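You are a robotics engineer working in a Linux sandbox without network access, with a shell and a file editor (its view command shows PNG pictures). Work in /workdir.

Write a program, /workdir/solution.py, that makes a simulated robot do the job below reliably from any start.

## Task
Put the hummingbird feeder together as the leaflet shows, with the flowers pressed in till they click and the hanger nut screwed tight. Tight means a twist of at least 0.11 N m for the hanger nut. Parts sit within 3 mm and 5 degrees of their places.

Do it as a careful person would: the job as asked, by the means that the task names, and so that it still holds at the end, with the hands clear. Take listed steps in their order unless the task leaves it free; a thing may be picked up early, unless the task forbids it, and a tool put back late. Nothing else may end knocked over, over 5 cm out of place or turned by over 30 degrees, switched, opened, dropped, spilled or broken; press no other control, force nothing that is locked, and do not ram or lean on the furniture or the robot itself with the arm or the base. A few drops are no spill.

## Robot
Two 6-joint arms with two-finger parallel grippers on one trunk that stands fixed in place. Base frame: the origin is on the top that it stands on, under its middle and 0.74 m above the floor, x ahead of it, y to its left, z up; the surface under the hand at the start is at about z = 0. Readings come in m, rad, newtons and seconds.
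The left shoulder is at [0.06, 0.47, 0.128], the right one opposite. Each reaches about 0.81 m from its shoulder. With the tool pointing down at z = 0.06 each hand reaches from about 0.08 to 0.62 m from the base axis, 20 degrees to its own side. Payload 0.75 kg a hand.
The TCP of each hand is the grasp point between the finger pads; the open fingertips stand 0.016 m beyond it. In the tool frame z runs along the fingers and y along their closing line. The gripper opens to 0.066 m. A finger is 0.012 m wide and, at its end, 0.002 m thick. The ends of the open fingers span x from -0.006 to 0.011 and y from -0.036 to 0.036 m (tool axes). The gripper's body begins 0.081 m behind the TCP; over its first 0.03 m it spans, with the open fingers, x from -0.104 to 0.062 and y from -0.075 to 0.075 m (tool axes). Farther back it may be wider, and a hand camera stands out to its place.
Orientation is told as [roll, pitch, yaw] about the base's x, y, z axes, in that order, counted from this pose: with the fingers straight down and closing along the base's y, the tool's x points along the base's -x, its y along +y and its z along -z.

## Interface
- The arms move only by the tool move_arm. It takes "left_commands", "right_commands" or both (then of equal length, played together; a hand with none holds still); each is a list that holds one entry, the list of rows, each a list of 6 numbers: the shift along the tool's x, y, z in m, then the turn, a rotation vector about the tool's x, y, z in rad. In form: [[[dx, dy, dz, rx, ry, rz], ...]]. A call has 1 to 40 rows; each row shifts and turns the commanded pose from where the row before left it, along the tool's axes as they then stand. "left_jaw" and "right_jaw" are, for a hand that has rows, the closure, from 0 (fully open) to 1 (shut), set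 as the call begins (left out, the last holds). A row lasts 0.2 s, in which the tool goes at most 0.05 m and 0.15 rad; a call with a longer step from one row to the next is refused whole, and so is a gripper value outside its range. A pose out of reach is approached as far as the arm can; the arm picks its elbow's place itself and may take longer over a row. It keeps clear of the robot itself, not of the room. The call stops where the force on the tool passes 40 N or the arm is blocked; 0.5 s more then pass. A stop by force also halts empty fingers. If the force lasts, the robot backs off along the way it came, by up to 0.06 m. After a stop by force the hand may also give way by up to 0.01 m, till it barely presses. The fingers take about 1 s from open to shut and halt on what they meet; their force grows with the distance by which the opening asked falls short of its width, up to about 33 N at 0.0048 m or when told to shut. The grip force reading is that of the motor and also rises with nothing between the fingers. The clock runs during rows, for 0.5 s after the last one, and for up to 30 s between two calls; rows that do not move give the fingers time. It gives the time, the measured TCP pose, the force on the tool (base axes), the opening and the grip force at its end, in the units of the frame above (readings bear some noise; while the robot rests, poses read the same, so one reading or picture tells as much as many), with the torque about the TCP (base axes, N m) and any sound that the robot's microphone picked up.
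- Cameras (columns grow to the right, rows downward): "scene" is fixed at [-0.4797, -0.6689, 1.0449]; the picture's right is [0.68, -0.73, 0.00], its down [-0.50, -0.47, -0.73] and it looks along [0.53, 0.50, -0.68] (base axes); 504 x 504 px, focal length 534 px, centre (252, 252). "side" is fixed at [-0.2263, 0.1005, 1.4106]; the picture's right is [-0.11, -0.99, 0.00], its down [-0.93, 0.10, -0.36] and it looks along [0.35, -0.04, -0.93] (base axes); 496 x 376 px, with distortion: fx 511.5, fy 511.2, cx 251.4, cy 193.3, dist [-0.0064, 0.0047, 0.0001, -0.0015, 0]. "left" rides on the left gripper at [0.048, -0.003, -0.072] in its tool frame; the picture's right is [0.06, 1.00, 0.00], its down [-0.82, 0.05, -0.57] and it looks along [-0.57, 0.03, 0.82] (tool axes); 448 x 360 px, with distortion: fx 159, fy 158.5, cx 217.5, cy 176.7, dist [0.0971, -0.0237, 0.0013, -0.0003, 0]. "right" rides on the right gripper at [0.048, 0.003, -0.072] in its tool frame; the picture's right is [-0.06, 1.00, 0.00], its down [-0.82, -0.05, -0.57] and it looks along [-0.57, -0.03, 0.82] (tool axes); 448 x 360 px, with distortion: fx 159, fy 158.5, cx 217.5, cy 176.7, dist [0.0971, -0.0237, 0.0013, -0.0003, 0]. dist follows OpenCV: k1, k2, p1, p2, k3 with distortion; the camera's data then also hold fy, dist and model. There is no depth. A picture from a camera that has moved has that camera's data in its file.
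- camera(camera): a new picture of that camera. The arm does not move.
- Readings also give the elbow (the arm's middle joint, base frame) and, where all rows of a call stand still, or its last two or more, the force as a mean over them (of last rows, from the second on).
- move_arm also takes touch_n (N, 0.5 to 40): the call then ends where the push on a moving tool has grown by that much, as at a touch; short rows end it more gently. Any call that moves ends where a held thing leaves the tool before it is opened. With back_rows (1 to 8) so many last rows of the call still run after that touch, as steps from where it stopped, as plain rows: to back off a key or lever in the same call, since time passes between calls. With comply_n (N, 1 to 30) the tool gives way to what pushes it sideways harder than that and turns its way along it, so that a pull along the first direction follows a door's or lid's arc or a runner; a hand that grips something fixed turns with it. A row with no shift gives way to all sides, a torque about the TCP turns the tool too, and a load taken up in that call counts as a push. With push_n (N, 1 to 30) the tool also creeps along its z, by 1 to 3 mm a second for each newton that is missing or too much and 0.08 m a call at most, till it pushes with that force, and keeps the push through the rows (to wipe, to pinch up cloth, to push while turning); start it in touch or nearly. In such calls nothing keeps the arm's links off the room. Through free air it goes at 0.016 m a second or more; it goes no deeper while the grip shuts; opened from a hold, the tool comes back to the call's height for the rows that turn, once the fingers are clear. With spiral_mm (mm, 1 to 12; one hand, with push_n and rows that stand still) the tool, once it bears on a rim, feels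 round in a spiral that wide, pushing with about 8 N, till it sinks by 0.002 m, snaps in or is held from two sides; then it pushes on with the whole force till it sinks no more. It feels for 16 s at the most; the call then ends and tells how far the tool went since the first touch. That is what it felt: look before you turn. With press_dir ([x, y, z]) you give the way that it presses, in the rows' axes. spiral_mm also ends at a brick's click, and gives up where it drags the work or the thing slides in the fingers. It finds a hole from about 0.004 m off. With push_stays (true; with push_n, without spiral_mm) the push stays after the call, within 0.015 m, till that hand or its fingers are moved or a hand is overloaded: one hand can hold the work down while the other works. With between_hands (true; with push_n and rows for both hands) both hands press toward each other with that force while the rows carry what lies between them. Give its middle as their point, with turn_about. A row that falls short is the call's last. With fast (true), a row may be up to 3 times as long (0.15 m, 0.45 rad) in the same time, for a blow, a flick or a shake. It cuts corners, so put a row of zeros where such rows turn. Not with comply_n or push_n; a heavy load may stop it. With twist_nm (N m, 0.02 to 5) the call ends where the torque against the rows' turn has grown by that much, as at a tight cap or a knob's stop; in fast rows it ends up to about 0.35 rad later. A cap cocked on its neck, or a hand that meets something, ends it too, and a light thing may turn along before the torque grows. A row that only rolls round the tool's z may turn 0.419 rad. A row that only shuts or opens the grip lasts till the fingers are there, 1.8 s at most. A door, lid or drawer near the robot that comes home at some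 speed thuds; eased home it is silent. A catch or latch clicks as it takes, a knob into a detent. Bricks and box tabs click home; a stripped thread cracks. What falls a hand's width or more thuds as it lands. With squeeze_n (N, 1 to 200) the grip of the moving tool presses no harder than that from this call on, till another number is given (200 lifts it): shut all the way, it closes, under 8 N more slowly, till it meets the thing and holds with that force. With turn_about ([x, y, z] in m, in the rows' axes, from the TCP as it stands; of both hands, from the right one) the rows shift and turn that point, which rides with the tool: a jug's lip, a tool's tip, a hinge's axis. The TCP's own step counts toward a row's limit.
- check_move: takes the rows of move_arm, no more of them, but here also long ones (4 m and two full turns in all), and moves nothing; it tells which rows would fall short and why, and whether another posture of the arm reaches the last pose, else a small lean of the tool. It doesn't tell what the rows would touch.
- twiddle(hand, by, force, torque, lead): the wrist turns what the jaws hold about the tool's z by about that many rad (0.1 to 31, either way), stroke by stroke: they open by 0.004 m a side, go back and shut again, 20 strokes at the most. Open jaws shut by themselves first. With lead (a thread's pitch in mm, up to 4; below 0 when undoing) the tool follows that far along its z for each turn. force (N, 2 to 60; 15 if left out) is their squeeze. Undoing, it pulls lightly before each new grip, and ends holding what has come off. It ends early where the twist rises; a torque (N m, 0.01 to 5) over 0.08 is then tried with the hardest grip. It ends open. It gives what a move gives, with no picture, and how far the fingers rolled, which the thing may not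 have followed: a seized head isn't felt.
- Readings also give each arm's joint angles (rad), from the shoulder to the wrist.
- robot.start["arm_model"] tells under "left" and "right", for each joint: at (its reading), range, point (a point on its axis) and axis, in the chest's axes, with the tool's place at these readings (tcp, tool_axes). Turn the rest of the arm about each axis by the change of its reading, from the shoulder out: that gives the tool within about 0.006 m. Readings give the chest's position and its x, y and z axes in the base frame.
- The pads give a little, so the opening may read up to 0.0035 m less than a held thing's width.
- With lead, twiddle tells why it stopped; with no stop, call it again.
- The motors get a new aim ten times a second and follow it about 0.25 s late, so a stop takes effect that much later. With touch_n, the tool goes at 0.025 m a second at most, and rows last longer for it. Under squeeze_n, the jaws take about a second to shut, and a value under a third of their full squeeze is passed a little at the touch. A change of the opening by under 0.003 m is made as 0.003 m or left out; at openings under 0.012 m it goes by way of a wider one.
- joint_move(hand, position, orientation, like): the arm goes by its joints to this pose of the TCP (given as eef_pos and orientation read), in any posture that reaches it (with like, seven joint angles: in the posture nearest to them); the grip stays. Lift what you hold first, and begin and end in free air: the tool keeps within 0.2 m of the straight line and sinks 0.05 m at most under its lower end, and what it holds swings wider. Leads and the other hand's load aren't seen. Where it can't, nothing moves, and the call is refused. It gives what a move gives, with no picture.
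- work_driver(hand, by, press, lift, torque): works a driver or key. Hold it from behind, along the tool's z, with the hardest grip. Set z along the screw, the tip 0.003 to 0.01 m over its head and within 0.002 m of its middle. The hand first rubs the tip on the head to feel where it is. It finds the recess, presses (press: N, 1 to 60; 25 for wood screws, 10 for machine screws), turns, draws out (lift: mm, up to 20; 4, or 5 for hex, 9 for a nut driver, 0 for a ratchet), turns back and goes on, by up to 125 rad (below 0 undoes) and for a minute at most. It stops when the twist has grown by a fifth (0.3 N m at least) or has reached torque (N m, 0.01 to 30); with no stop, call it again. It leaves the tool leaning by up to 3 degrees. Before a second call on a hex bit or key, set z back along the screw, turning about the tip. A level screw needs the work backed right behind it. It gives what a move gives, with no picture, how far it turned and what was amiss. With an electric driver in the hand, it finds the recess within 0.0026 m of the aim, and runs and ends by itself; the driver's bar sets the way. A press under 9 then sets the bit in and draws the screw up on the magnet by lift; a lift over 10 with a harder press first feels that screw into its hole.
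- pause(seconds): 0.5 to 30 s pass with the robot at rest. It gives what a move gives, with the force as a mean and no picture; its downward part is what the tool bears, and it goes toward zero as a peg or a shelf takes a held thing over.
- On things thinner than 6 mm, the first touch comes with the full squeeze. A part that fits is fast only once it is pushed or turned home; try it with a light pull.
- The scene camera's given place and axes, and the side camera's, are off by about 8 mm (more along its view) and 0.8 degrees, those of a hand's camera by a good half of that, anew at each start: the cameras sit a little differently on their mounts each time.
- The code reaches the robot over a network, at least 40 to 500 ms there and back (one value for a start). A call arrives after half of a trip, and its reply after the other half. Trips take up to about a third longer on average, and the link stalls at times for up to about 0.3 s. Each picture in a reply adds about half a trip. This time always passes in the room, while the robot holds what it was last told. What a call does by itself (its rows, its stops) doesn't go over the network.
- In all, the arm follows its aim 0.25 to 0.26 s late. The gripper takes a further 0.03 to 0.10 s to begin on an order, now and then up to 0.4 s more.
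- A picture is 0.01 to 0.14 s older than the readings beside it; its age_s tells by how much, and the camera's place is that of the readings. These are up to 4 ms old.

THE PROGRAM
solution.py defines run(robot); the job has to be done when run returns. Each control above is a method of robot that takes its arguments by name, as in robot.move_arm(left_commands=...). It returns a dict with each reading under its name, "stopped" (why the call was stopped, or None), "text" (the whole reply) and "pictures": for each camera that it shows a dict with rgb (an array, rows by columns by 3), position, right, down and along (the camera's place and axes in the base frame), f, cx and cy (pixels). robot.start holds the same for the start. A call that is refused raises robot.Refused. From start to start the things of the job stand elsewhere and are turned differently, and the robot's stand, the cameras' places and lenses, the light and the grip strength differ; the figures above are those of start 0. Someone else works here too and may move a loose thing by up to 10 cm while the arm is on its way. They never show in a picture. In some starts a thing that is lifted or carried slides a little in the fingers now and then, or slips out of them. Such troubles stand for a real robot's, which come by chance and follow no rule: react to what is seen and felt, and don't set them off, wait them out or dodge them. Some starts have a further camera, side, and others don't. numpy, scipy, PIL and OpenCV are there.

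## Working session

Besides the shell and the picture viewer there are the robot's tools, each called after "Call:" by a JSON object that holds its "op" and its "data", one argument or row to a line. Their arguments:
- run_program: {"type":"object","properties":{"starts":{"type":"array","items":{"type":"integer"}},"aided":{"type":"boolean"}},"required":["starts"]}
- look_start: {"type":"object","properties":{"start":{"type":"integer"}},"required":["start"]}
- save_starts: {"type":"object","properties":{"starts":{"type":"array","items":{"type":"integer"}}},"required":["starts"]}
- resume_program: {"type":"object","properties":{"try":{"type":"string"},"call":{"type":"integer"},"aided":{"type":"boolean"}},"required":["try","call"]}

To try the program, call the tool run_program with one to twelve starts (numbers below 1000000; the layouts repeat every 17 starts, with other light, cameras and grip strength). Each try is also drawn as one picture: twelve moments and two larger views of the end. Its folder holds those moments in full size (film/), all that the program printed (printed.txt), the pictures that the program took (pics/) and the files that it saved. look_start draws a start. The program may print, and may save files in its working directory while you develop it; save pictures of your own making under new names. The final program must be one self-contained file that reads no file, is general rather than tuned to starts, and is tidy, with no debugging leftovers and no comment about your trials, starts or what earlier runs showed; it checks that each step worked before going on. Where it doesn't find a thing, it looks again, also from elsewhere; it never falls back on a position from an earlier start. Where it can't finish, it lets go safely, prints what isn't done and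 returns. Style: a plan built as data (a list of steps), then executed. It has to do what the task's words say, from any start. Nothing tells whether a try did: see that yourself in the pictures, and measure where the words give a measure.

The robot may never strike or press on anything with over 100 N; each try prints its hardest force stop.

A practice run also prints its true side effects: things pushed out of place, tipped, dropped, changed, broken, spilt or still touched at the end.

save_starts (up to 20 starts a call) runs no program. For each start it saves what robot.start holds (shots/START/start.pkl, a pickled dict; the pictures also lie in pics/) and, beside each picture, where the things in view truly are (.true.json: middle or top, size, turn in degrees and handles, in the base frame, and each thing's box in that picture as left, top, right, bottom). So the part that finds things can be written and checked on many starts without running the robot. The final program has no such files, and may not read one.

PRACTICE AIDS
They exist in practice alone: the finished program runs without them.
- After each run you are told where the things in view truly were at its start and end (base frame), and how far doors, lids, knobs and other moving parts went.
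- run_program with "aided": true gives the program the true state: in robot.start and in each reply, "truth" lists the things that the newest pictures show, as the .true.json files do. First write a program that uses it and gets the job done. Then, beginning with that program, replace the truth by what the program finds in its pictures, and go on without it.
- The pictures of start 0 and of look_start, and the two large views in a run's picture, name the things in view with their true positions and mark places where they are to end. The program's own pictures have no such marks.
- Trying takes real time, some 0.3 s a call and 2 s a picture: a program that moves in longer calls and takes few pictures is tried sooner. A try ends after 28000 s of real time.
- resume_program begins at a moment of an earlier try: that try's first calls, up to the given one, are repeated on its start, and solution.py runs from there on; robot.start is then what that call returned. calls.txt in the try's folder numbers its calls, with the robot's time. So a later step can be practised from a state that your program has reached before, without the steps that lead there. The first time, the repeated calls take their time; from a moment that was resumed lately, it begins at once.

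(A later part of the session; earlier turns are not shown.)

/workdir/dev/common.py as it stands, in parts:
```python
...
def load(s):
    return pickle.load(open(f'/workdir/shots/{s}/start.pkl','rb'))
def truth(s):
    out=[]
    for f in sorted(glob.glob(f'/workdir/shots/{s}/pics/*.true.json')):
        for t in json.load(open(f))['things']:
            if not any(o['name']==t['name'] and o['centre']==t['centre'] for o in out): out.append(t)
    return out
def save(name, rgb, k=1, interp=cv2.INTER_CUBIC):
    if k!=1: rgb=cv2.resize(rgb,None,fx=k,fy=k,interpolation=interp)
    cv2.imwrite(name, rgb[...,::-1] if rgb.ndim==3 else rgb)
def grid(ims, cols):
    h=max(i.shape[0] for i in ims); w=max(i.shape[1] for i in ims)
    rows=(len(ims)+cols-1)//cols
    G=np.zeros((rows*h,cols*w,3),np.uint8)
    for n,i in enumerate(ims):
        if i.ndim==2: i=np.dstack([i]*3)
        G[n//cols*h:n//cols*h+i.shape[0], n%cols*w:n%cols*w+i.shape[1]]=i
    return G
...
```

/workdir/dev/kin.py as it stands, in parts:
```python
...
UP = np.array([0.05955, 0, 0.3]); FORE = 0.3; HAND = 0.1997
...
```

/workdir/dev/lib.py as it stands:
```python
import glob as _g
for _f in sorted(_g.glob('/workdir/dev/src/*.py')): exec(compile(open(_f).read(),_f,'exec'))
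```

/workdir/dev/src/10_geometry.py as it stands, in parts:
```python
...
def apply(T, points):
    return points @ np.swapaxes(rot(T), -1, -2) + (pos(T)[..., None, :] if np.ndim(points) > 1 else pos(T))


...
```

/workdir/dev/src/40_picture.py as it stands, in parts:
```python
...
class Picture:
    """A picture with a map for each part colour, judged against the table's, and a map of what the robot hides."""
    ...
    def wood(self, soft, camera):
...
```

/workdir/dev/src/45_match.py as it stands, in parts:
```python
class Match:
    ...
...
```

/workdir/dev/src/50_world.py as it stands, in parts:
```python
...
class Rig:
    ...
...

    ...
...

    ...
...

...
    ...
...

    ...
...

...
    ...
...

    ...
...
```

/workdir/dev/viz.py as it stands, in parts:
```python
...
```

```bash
            H, g = A.T @ (A * weight[:, None]) + np.diag([0] * 6 + [16, 8]), A.T @ (weight * target)
            share = H[:6, 6:] @ np.linalg.inv(H[6:, 6:])
            self.H, self.g = H[:6, :6] - share @ H[6:, :6], g[:6] - share @ g[6:]
            self.x = self.prior @ np.linalg.solve(self.H @ self.prior + np.eye(6), self.g)
            rest = target - A @ np.r_[self.x, np.linalg.solve(H[6:, 6:], g[6:] - H[6:, :6] @ self.x)]

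    def fit(self):
        if not self.lay_out():
            return self
        self.linearise()
        left = self.slide()
        reach = int(np.clip(2.5 * np.sqrt((self.J @ left * self.J).sum(1).mean()) + 1, 2, 9))
        for k, now in enumerate([r for r in (9, 6, 4, 3) if r <= reach + 1] + [2, 2]):
            if k % 2 == 0 and self.x.any() and not self.lay_out():
                self.support = 0
                return self
            self.measure(now)
            self.solve(now)
        self.measure(2)
        return self

    def spin(self):
        """The turn about its own axis at which a fivefold shape's features lie best."""
        def score(angle):
            trial = Match(self.picture, self.shape, self.pose @ pose(R=turn(2, angle)), self.prior, self.others)
            if not trial.lay_out():
                return 0
            trial.measure(4)
            return (trial.clear * np.exp(-(trial.offset / 2.5) ** 2))[trial.spun].sum() / max(trial.spun.sum(), 8)

        return max(np.arange(0, FIFTH, FIFTH / (16 if self.shape.radius > 0.03 else 6)), key=score)

    def blur(self):
        """Covariance of what the shape's model leaves open, however sharp the picture."""
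        centre = apply(self.pose, self.shape.middle)
        across = 0.1 * MM + 0.1 * self.pixel
        return spread([across, across, across + 0.003 * np.linalg.norm(centre)], 0.2 * MM / self.shape.radius, facing(centre))


EOF
cat > src/50_world.py <<'EOF'
# ---------------------------------------------------------------- what is where

PART_KINDS = ['basin', 'cover', 'shade', 'stopper', 'moat', 'tube', 'nut'] + ['flower'] * 5
STATES = 2 * 24 + 6 * len(PART_KINDS)
JOINT_PLAY = 0.0008


class Rig:
    """An arm as it truly stands: offsets and play of its joints, and how its camera and its base are seated."""

    def __init__(self, hand, start, first):
        self.hand, self.index = hand, np.arange(first, first + 24)
        self.shoulder = np.round(np.add(start['arm_model'][hand]['point'][1], start['chest position']), 3)
        self.offset, self.play, self.seat, self.base = np.zeros(6), np.zeros(6), pose(), pose(self.shoulder)
        self.lens = Lens(start['pictures'][hand])
        self.q = read_joints(start, hand)
        self.mounts = []
        self.note_mount(read_tool(start, hand), told_pose(start['pictures'][hand]))

    def note_mount(self, tool, camera):
        self.mounts.append(inv(tool) @ camera)
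        mounts = np.array(self.mounts)
        self.mount = pose(np.median(pos(mounts), 0), Rotation.from_matrix(rot(mounts)).mean().as_matrix())

    def read(self, tool):
        self.q = solve_joints(self.shoulder, tool, self.q)

    def chain(self, q):
        points, axes, T = linkage(np.zeros(3), q + self.offset)
        return apply(self.base, points), axes @ rot(self.base).T, self.base @ T

    def joints_for(self, T, like=None):
        """The joint readings at which the tool truly has these poses."""
        return solve_joints(np.zeros(3), inv(self.base) @ T, None if like is None else like + self.offset) - self.offset

    def world(self):
        return self.chain(self.q + self.play)[2]

    def eye(self):
        return self.seat @ self.mount

    def camera(self):
        return self.world() @ self.eye()

    def jacobian(self, camera=False):
        points, axes, T = self.chain(self.q + self.play)
        J, joints = np.zeros((6, STATES)), twists(axes, points)
        J[:, self.index] = np.c_[joints, joints, nudges(T, pos(T @ self.seat)) * camera, nudges(pose(), pos(self.base))]
        return J

    def correct(self, x):
        self.offset, self.play = self.offset + x[:6], self.play + x[6:12]
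        self.seat, self.base = nudged(self.seat, x[12:18]), nudged(self.base, x[18:])


class Thing:
    """A part. Its pose is relative to its holder: the table (None), a Rig, or the Thing that it is fitted to."""

    def __init__(self, kind, first):
        self.kind, self.shape, self.index = kind, SHAPES[kind], np.arange(first, first + 6)
        self.holder = self.local = self.match = None
        self.sightings = self.misses = 0
        self.done = False

    @property
    def known(self):
        return self.local is not None

    @property
    def sure(self):
        return self.known and not self.misses

    def frame(self):
        return pose() if self.holder is None else self.holder.world()

    def world(self):
        return self.frame() @ self.local

    def place(self):
        return apply(self.world(), self.shape.middle)

    def jacobian(self):
        J = np.zeros((6, STATES)) if self.holder is None else self.holder.jacobian()
        J[:, self.index] = nudges(self.frame(), pos(self.world()))
        return J

    def correct(self, x):
        if self.known:
            self.local = nudged(self.local, x)

    def slack(self):
        """Covariance of a small move that may have happened unseen."""
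        if self.holder is None:
            return table_spread(self.shape, rot(self.local), 3 * MM, 0.12)
        if isinstance(self.holder, Rig):
            return spread([2 * MM, 1 * MM, 2 * MM], [0.03, 0.08, 0.03])
        return spread([0.4 * MM, 0.4 * MM, 2 * MM], [0.01, 0.01, 0.1])


def table_spread(shape, R, shift, spin):
    """Covariance for a part that rests on the table."""
    level = R[2, 2] > 0.98
    lean = 0.001 if level and shape.radius > 0.02 else 0.015 if level else 0.04
    return spread([shift, shift, 0.15 * MM if level else 0.6 * MM], [lean, lean, spin])


class World:
    """A Kalman filter over both arms' errors and all parts' poses."""

    def __init__(self, start):
        self.rigs = {hand: Rig(hand, start, 24 * k) for k, hand in enumerate(HANDS)}
        self.things = [Thing(kind, 48 + 6 * k) for k, kind in enumerate(PART_KINDS)]
        self.fixtures = {}
        rig = [0.03, 0.02, 0.02, 0.06, 0.04, 0.02] + [JOINT_PLAY] * 6 + np.repeat([0.004, 0.009, 0.003, 0.006], 3).tolist()
        self.P = np.diag(np.r_[rig, rig, np.zeros(STATES - 48)] ** 2)

    def all_of(self, kind):
        return [thing for thing in self.things if thing.kind == kind]

    def __getitem__(self, kind):
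        return self.all_of(kind)[0]

    def known(self):
        return [thing for thing in self.things if thing.known]

    def reset(self, index, covariance):
        self.P[index], self.P[:, index] = 0, 0
        self.P[np.ix_(index, index)] = covariance

    def loosen(self, thing, covariance):
        self.P[np.ix_(thing.index, thing.index)] += covariance

    def put(self, thing, holder, T, covariance):
        """Gives a part a new holder and a new pose in the base frame."""
        thing.holder, thing.misses = holder, 0
        thing.local = inv(thing.frame()) @ T
        self.reset(thing.index, covariance)

    def relative(self, rig, thing):
        """A part's pose in a hand camera's frame, and how it changes with the filter's states."""
        camera, T = rig.camera(), thing.world()
        J = thing.jacobian() - rig.jacobian(camera=True)
        return inv(camera) @ T, np.r_[rot(camera).T @ (J[:3] + np.cross(J[3:].T, pos(T)).T), rot(camera).T @ J[3:]]

    def surprise(self, J, match):
        """How unlikely a match is by the filter's lights, as a squared number of deviations."""
        S = J @ self.P @ J.T + match.blur()
        x = S @ np.linalg.solve(match.H @ S + np.eye(6), match.g)
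        return x @ np.linalg.solve(S, x) + (x - match.x) @ match.H @ (x - match.x)

    def update(self, J, H, g, blur):
        PJ = self.P @ J.T
        mix = np.linalg.inv(H @ (J @ PJ + blur) + np.eye(6))
        x = PJ @ mix @ g
        self.P -= PJ @ mix @ H @ PJ.T
        self.P = (self.P + self.P.T) / 2
        for item in list(self.rigs.values()) + self.things:
            item.correct(x[item.index])

    def in_front(self, rig, but=None):
        """The other parts, as seen from a hand's camera."""
        back = inv(rig.camera())
        return [(thing.shape, back @ thing.world()) for thing in self.things if thing.sure and thing is not but]

    def observe(self, rig, data):
        """Takes in a hand camera's picture: follows the known parts, then looks for the others."""
        rig.read(told_pose(data) @ inv(rig.mount))
        rig.play = np.zeros(6)
        self.reset(rig.index[6:12], np.eye(6) * JOINT_PLAY ** 2)
        picture = Picture(data['rgb'], rig.lens, rig.camera())
        for thing in self.things:
            thing.match = None
        for thing in sorted(self.known(), key=lambda t: (t.misses, -min(t.sightings, 3))):
            self.follow(rig, picture, thing)
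        self.discover(rig, picture)
        return picture

    def follow(self, rig, picture, thing):
        guess, J = self.relative(rig, thing)
        centre = apply(guess, thing.shape.middle)
        far = np.linalg.norm(centre)
        if centre[2] < 0.35 * far - thing.shape.size or far > 0.33 + 7 * thing.shape.radius:
            return
        own, others = J[:, thing.index], self.in_front(rig, thing)
        prior = J @ self.P @ J.T + own @ thing.slack() @ own.T
        match = Match(picture, thing.shape, guess, prior, others).fit()
        if thing.shape.five and match.support > 0.4 and match.spin_support < 0.5 and abs(axis_of(thing.world())[2]) > 0.9:
            spin = match.spin()
            better = Match(picture, thing.shape, guess @ pose(R=turn(2, spin)), prior, others).fit()
            if better.spin_support > max(match.spin_support + 0.2, 0.5):
                match, thing.local = better, thing.local @ pose(R=turn(2, spin))
                self.loosen(thing, spread(0, [0, 0, 0.2], rot(thing.local)))
        if match.support < 0.55:
            thing.misses += match.view > 0.6 and match.count > 14
            return
        if match.view < 0.25 and match.count < 40:
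            return
        if self.surprise(J, match) > 30:
            self.loosen(thing, 4 * thing.slack())
        self.accept(rig, thing, match, J)

    def accept(self, rig, thing, match, J):
        self.update(J, match.H, match.g, match.blur())
        thing.match, thing.misses = match, 0
        thing.sightings += 1

    def identify(self, rig, picture, shape, place, others):
        """Tries the ways in which a part can lie on the table about a place; gives the best match."""
        camera = rig.camera()
        axes, matches = np.kron(np.eye(2), rot(camera).T), []

        def attempt(R, about, shift, spin):
            prior = axes @ table_spread(shape, R, shift, spin) @ axes.T + spread(1.5 * MM, 0.015)
            match = Match(picture, shape, inv(camera) @ shape.resting(about, R), prior + self.doubt(rig, place), others).fit()
            match.merit = match.support * match.filled() if match.view > 0.45 else 0
            matches.append(match)
            return match

        for rest in shape.rests:
            if abs(rest[2, 2]) < 0.98:
                for angle in np.arange(8) * np.pi / 4:
                    attempt(turn(2, angle) @ rest, place, 0.3 * shape.radius, 0.3)
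                continue
            first = attempt(rest, place, 0.3 * shape.radius, 0.05)
            if shape.five and first.support > 0.25:
                T = camera @ first.pose
                attempt(turn(2, azimuth(T[:3, 0]) - azimuth(rest[:, 0])) @ rest @ turn(2, first.spin()),
                        apply(T, shape.middle), 0.1 * shape.radius, 0.1).merit *= 1.1
            if max(match.merit for match in matches) > 0.8:
                break
        return max(matches, key=lambda match: match.merit)

    def doubt(self, rig, place):
        """Covariance that the arm's errors give to the table under a place, in the camera's frame."""
        camera, J = rig.camera(), rig.jacobian(camera=True)
        J = np.r_[J[:3] + np.cross(J[3:].T, place).T, J[3:]] * np.array([0, 0, 1, 1, 1, 0])[:, None]
        J = np.kron(np.eye(2), rot(camera).T) @ J
        return J @ self.P @ J.T

    def discover(self, rig, picture):
        """Looks for parts that are unknown or were missed among the patches of colour that nothing explains."""
        for kind in dict.fromkeys(thing.kind for thing in self.things if not thing.sure and thing.holder is None):
            shape = SHAPES[kind]
            for place in self.patches(rig, picture, shape):
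                wanted = [thing for thing in self.all_of(kind) if not thing.sure and thing.holder is None]
                if not wanted or any(np.linalg.norm(t.place() - place) < 0.7 * shape.radius for t in self.all_of(kind) if t.sure):
                    continue
                match = self.identify(rig, picture, shape, place, self.in_front(rig))
                if match.merit < 0.55:
                    continue
                thing = min(wanted, key=lambda t: np.linalg.norm(t.place() - place) if t.known else 0.04)
                T = rig.camera() @ match.guess
                self.put(thing, None, T, table_spread(shape, rot(T), 0.1, 0.5))
                thing.sightings = 0
                self.accept(rig, thing, match, self.relative(rig, thing)[1])

    def patches(self, rig, picture, shape):
        """Places on the table under unexplained patches of a shape's colour and of about its size."""
        camera, lens = rig.camera(), rig.lens
        mask = ((picture.maps[shape.colour] > 0.4) & (picture.blocked == 0)).astype(np.uint8)
        for other, at in self.in_front(rig):
            if other.colour == shape.colour or {other.colour, shape.colour} in ({WHITE, CLEAR}, {YELLOW, BRASS}):
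                blank(mask, lens, apply(at, other.hull[other.hull[:, 2] < 0.1]))
        if 'leaflet' in self.fixtures:
            blank(mask, lens, apply(inv(camera), self.fixtures['leaflet'].outline()))
        mask = cv2.morphologyEx(cv2.morphologyEx(mask, cv2.MORPH_CLOSE, disc(3)), cv2.MORPH_OPEN, disc(3))
        _, _, stats, centres = cv2.connectedComponentsWithStats(mask)
        places = []
        for area, centre in sorted(zip(stats[1:, 4], centres[1:].tolist()), reverse=True)[:25]:
            place = at_height(camera, lens.rays(centre), min(shape.middle[2], 0.02) if shape.five else shape.middle[2])
            if area < 25 or not on_table(place) or np.linalg.norm(place - pos(camera)) > 0.35 + 6 * shape.radius:
                continue
            hull = apply(inv(camera), shape.hull[shape.hull[:, 2] < 0.1] + place * [1, 1, 0])
            if 0.25 < area / cv2.contourArea(cv2.convexHull(np.float32(lens.project(hull)))) < 1.8:
                places.append(place)
        return places[:7]


def blank(mask, lens, points):
    """Clears what the hull of some points in the camera's frame covers of a mask."""
    points = points[points[:, 2] > 0.2 * np.linalg.norm(points, axis=1)]
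    if len(points) > 2:
        hull = cv2.convexHull(np.int32(np.round(lens.project(points))))
        cv2.fillConvexPoly(mask, hull, 0)
        cv2.polylines(mask, [hull], True, 0, 3)


EOF
python3 - <<'EOF'
s=open('/workdir/dev/src/45_match.py').read()
s=s.replace('''    def blur(self):''','''    def filled(self):
        """How well the fitted shape and its colour cover each other, from 0 to 1."""
        T, lens, shape = self.pose, self.picture.lens, self.shape
        centre = apply(T, shape.middle)
        steps = np.linspace(-1, 1, 22) * min(shape.size, 1.3 * shape.radius if shape.five else 1)
        rays = unit(centre + np.dstack(np.meshgrid(steps, steps)).reshape(-1, 2) @ facing(centre)[:, :2].T)
        rays = rays[self.picture.free(lens.project(rays))]
        if not len(rays):
            return 0
        colour = sample(self.picture.maps[shape.colour], lens.project(rays)) > 0.25
        body = allowed = np.isfinite(shape.cast(pos(inv(T)), rays @ rot(T)))
        if len(shape.loose):
            loop = apply(T, UP * shape.loose[:, 1].mean())
            allowed = body | (np.linalg.norm(np.cross(rays, loop), axis=1) < shape.loose[:, 0].max() + self.pixel)
        stray = (colour & ~allowed).sum()
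        return min(1.0, 1.25 * (colour & body).sum() / max(body.sum() + 1.5 * stray, 1))

    def blur(self):''')
open('/workdir/dev/src/45_match.py','w').write(s)
EOF
cat > viz.py <<'EOF'
def draw(W,rig,pic,k=2,only=None,box=None):
    im=cv2.resize(pic.rgb.astype(np.uint8),None,fx=k,fy=k,interpolation=cv2.INTER_CUBIC)
    cs,_=cv2.findContours(cv2.resize(pic.blocked.astype(np.uint8),None,fx=k,fy=k,interpolation=0),cv2.RETR_LIST,cv2.CHAIN_APPROX_NONE); cv2.drawContours(im,cs,-1,(90,90,200),1)
    for t in W.known():
        if only and t.kind not in only: continue
        T=inv(rig.camera())@t.world()
        if apply(T,t.shape.middle)[2]<0.01: continue
        m=Match(pic,t.shape,T,np.zeros((6,6)),W.in_front(rig,t))
        if not m.lay_out(): continue
        m.measure(2)
        for v,kd,o,c in zip(m.uv,m.kind,m.offset,m.clear):
            ok=c>.25 and abs(o)<1
            cv2.circle(im,(int(((v[0]+.5)*k-.5)*16),int(((v[1]+.5)*k-.5)*16)),14,((0,255,0) if kd<=1 else (0,255,255)) if ok else (255,0,255) if kd<=1 else (128,128,128),-1,cv2.LINE_AA,4)
        u=m.uv.min(0)*k; cv2.putText(im,'%s %.2f%s'%(t.kind,m.support,'' if t.match else ' X'),(int(u[0]),int(u[1])-3),0,.4,(255,255,255),1,cv2.LINE_AA)
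    return im
NAME={'feeder basin':'basin','feeder cover':'cover','nectar tube':'tube','tube stopper':'stopper','rain shade':'shade','ant moat':'moat','feeding flower':'flower','hanger nut':'nut'}
def compare(W,tr):
    out=[]
    for t in W.known():
        c=[o for o in tr if NAME.get(o['name'])==t.kind]
        if not c: continue
        p=apply(t.world(),UP*t.shape.height/2); o=min(c,key=lambda o:np.linalg.norm(p-o['centre']))
        out.append('%s%s %s tilt %.0f/%d n%d%s'%(t.kind,'' if t.holder is None else '*',np.round((p-o['centre'])*1e3,1),angle_between(axis_of(t.world()),UP)/DEG,o['tilt'],t.sightings,' MISS' if t.misses else ''))
    return '; '.join(out)
EOF
cat > t4.py <<'EOF'
from common import *
exec(open('lib.py').read()); exec(open('viz.py').read())
import time
ims=[]; tot={}
for s in range(0,37):
    r=load(s); W=World(r); t0=time.time()
    for h in HANDS:
        pic=W.observe(W.rigs[h],r['pictures'][h]); 
        if s%6==1: ims.append(draw(W,W.rigs[h],pic,1))
    tr=truth(s); res=[]
    for t in W.known():
        c=[o for o in tr if NAME.get(o['name'])==t.kind]; p=apply(t.world(),UP*t.shape.height/2); d=min([np.linalg.norm(p-o['centre']) for o in c]+[1])
        res.append('%s %.0f%s'%(t.kind[:4],d*1e3,'m' if t.misses else ''))
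    print(s,'%.1fs'%(time.time()-t0),', '.join(res))
save('g1.png',grid(ims,4))
EOF
python3 t4.py
```

```text
0 2.4s basi 3, cove 3, nut 4, flow 4, flow 4, flow 4
1 1.7s basi 17, cove 7, shad 26, moat 30, nut 415, flow 26
2 2.7s basi 6, shad 5, stop 11, tube 9, flow 5, flow 6
3 2.3s basi 8, shad 8, stop 12, tube 15, nut 375, flow 4, flow 5
4 2.5s basi 4, shad 3, stop 8, nut 240, flow 4, flow 1, flow 124
5 2.5s basi 6, shad 3, stop 23, moat 8, nut 5, flow 6, flow 5
6 2.3s basi 12, shad 11, moat 11, flow 12
7 2.1s basi 5, cove 12, shad 12, stop 11, tube 6, nut 222, flow 5
8 2.7s basi 1, cove 8, shad 4, stop 13, tube 516, nut 498, flow 7, flow 4, flow 116
9 1.4s basi 11, cove 19, shad 2, stop 18, moat 5, tube 24, nut 178, flow 7
10 1.8s basi 8, shad 18, stop 14, moat 25, nut 479, flow 14
11 1.8s basi 12, shad 12, stop 21, moat 3, tube 18, nut 170, flow 13, flow 5
12 1.1s basi 5, shad 16, stop 10, tube 187, nut 377, flow 22
13 2.7s basi 2, cove 8, shad 5, moat 9, tube 6, nut 2, flow 6, flow 4
14 3.3s basi 1, cove 1, shad 3, tube 2, nut 212, flow 3, flow 3
15 2.4s basi 4, cove 8, shad 5, nut 317, flow 9, flow 5
16 2.7s basi 3, cove 3, shad 4, tube 3, nut 465, flow 6, flow 7
17 2.8s basi 8, cove 7, nut 138, flow 10, flow 10
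18 2.5s basi 7, cove 10, shad 16, moat 24, nut 296, flow 25, flow 10
19 2.2s basi 4, shad 4, nut 492, flow 5, flow 5, flow 6
20 1.9s basi 9, shad 9, stop 12, nut 383, flow 5, flow 6
21 3.7s basi 5, shad 4, stop 8, nut 126, flow 12
22 3.2s basi 2, shad 3, stop 1, moat 5, nut 4, flow 4, flow 2
23 1.4s basi 15, shad 20, nut 691, flow 23, flow 177
24 1.3s basi 6, cove 8, shad 16, stop 11, moat 23, tube 5, nut 229
25 2.8s basi 3, cove 9, shad 8, stop 6, tube 506, nut 502, flow 9, flow 5
26 1.8s basi 12, cove 20, shad 1, stop 18, moat 5, tube 25, nut 8, flow 11, flow 7
27 1.6s basi 4, shad 11, stop 17, tube 487, nut 461, flow 132m
28 1.8s basi 8, shad 16, stop 29, moat 11, tube 22, nut 297, flow 8
29 1.8s basi 6, cove 13, shad 18, tube 9, nut 189, flow 8, flow 26
30 2.8s basi 8, cove 15, shad 9, stop 28, tube 314, flow 7
31 1.6s basi 9, cove 10, shad 7, moat 6, nut 329, flow 8
32 1.7s basi 11, cove 4, shad 16, tube 7, nut 325, flow 17, flow 15, flow 14
33 2.7s basi 3, cove 7, shad 8, tube 1, nut 512, flow 7, flow 14
34 2.5s basi 7, cove 5, nut 114, flow 7, flow 9
35 1.4s basi 15, cove 6, shad 27, tube 18, nut 169, flow 24
36 2.5s basi 7, shad 8, nut 65, flow 12
```

```bash
cd /workdir/dev; cat > t5.py <<'EOF'
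from common import *
exec(open('lib.py').read()); exec(open('viz.py').read())
ims=[]
for s in (1,3,4,7,8,9,10,12,13,23,25,27,29,31,34,36,5,22):
    r=load(s); W=World(r); tr=truth(s)
    for h in HANDS:
        rig=W.rigs[h]; pic=W.observe(rig,r['pictures'][h])
        for t in W.known():
            c=[o for o in tr if NAME.get(o['name'])==t.kind]; p=apply(t.world(),UP*t.shape.height/2); d=min([np.linalg.norm(p-o['centre']) for o in c]+[1])
            if t.match and (d>0.05 or t.kind=='nut'):
                u=tuple(map(float,t.match.uv.mean(0))); a=cv2.getRectSubPix(pic.rgb.astype(np.uint8),(56,56),u); b=cv2.getRectSubPix((pic.maps[t.shape.colour]*255).astype(np.uint8),(56,56),u)
                im=cv2.resize(grid([a,b],2),None,fx=2.5,fy=2.5,interpolation=cv2.INTER_CUBIC); cv2.putText(im,'%d %s %.0f s%.2f f%.2f'%(s,t.kind,d*1e3,t.match.support,t.match.filled()),(2,12),0,.45,(0,255,255),1); ims.append(im)
save('g2.png',grid(ims,6))
EOF
python3 t5.py
```

```text
(no output)
```

View /workdir/dev/g2.png

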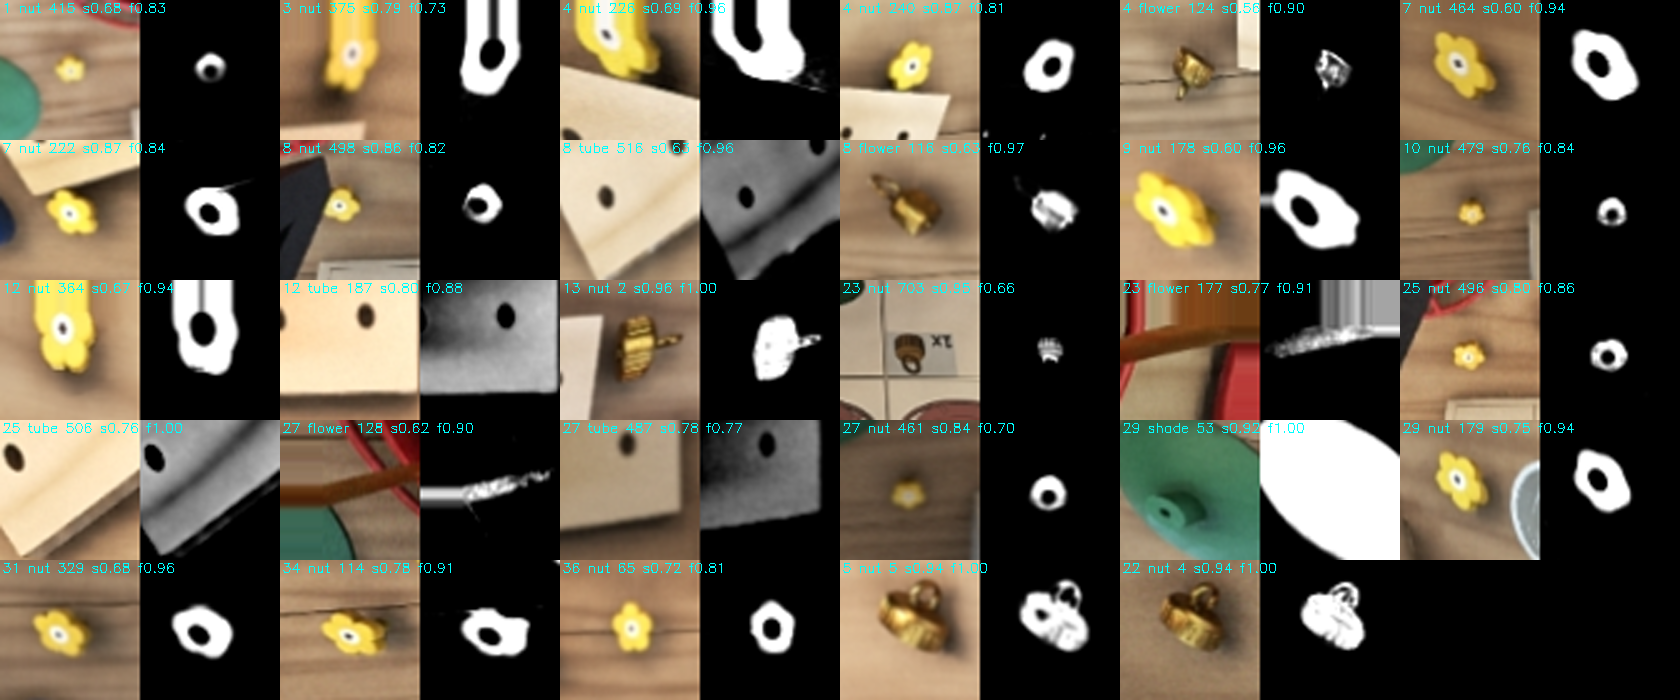

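View /workdir/dev/g1.png

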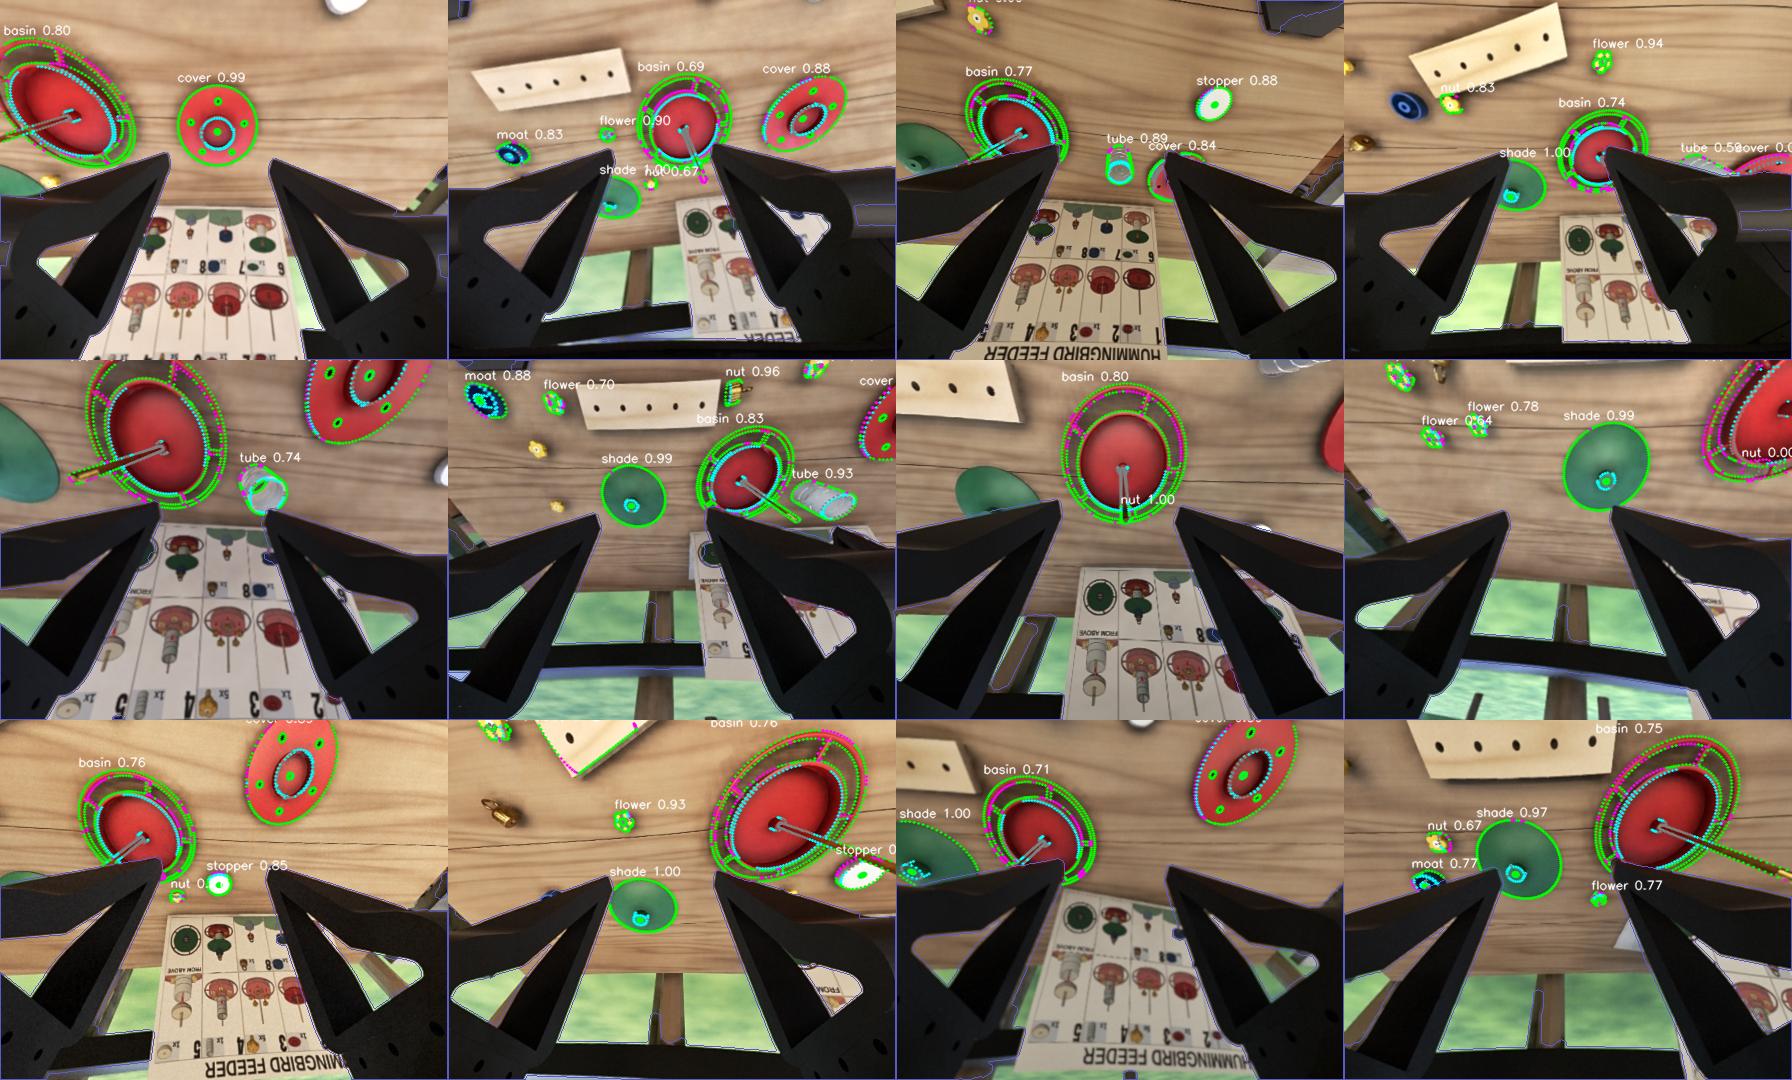

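```bash
cd /workdir/dev; cat > t5.py <<'EOF'
from common import *
exec(open('lib.py').read()); exec(open('viz.py').read())
st={}
for s in range(37):
    r=load(s); W=World(r)
    for h in HANDS:
        rig=W.rigs[h]; pic=Picture(r['pictures'][h]['rgb'],rig.lens,rig.camera())
        soft=cv2.GaussianBlur(pic.rgb,(0,0),.6); wood=pic.wood(soft,rig.camera()); L=np.log(soft*(np.mean(wood)/wood)+.07*np.mean(wood)); warm=L[...,0]-L[...,1]; gold=L[...,1]-L[...,2]
        for t in json.load(open(f'/workdir/shots/{s}/pics/000_{h}.true.json'))['things']:
            if 'box' not in t: continue
            x0,y0,x1,y1=t['box']
            if min(x0,y0)<3 or x1>444 or y1>356 : continue
            sl=np.s_[y0:y1,x0:x1]; big=np.s_[max(y0-12,0):y1+12,max(x0-12,0):x1+12]
            if pic.blocked[sl].mean()>.2: continue
            nm=t['name']
            m=(pic.maps[BRASS][sl]>.5) if nm in('hanger nut','feeding flower') else (pic.maps[CLEAR][sl]>.3)
            if nm not in ('hanger nut','feeding flower','nectar tube','flower rack','leaflet','tube stopper') or m.sum()<15: continue
            around=np.median(pic.light[big][pic.blocked[big]==0])
            st.setdefault(nm,[]).append([np.median(pic.light[sl][m]),np.median(pic.light[sl][m])-around,np.median(warm[sl][m]),np.median(gold[sl][m]),np.median(pic.pale[sl][m]),np.median(L[...,1][sl][m])-np.log(np.mean(wood))-around])
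for k,v in st.items(): print(k,len(v),'light, rel, warm, gold, pale, green'); print(np.percentile(v,[0,5,50,95,100],axis=0).round(2))
EOF
python3 t5.py
```

```text
feeding flower 89 light, rel, warm, gold, pale, green
[[-0.09 -0.07 -0.16  0.33 -0.68  0.1 ]
 [-0.05  0.01 -0.12  0.38 -0.62  0.17]
 [ 0.21  0.25 -0.05  0.49 -0.43  0.43]
 [ 0.32  0.33  0.03  0.62 -0.35  0.52]
 [ 0.44  0.43  0.04  0.67 -0.26  0.59]]
flower rack 18 light, rel, warm, gold, pale, green
[[ 0.33  0.28 -0.14 -0.12  0.16  0.33]
 [ 0.34  0.29 -0.12 -0.11  0.17  0.33]
 [ 0.43  0.34 -0.11 -0.09  0.18  0.39]
 [ 0.5   0.42 -0.07 -0.05  0.22  0.47]
 [ 0.5   0.42 -0.07 -0.04  0.23  0.49]]
tube stopper 19 light, rel, warm, gold, pale, green
[[ 0.42  0.41 -0.23 -0.29  0.33  0.45]
 [ 0.47  0.45 -0.21 -0.28  0.36  0.49]
 [ 0.57  0.6  -0.19 -0.25  0.43  0.63]
 [ 0.69  0.67 -0.15 -0.2   0.47  0.69]
 [ 0.69  0.68 -0.13 -0.2   0.52  0.71]]
hanger nut 14 light, rel, warm, gold, pale, green
[[-0.97 -0.88  0.04  0.33 -0.8  -0.75]
 [-0.93 -0.85  0.05  0.33 -0.79 -0.73]
 [-0.65 -0.64  0.14  0.44 -0.58 -0.52]
 [-0.22 -0.15  0.24  0.56 -0.38 -0.01]
 [-0.19 -0.06  0.24  0.58 -0.38  0.07]]
nectar tube 12 light, rel, warm, gold, pale, green
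[[ 0.04  0.07 -0.21 -0.22  0.29  0.12]
 [ 0.04  0.07 -0.21 -0.21  0.3   0.12]
 [ 0.13  0.14 -0.16 -0.19  0.35  0.2 ]
 [ 0.27  0.3  -0.13 -0.17  0.42  0.34]
 [ 0.31  0.33 -0.12 -0.17  0.43  0.38]]
leaflet 3 light, rel, warm, gold, pale, green
[[-0.09  0.04 -0.12 -0.15  0.25  0.09]
 [-0.06  0.04 -0.12 -0.15  0.25  0.09]
 [ 0.24  0.07 -0.12 -0.14  0.25  0.12]
 [ 0.25  0.09 -0.1  -0.13  0.26  0.15]
 [ 0.25  0.09 -0.1  -0.13  0.26  0.15]]
```

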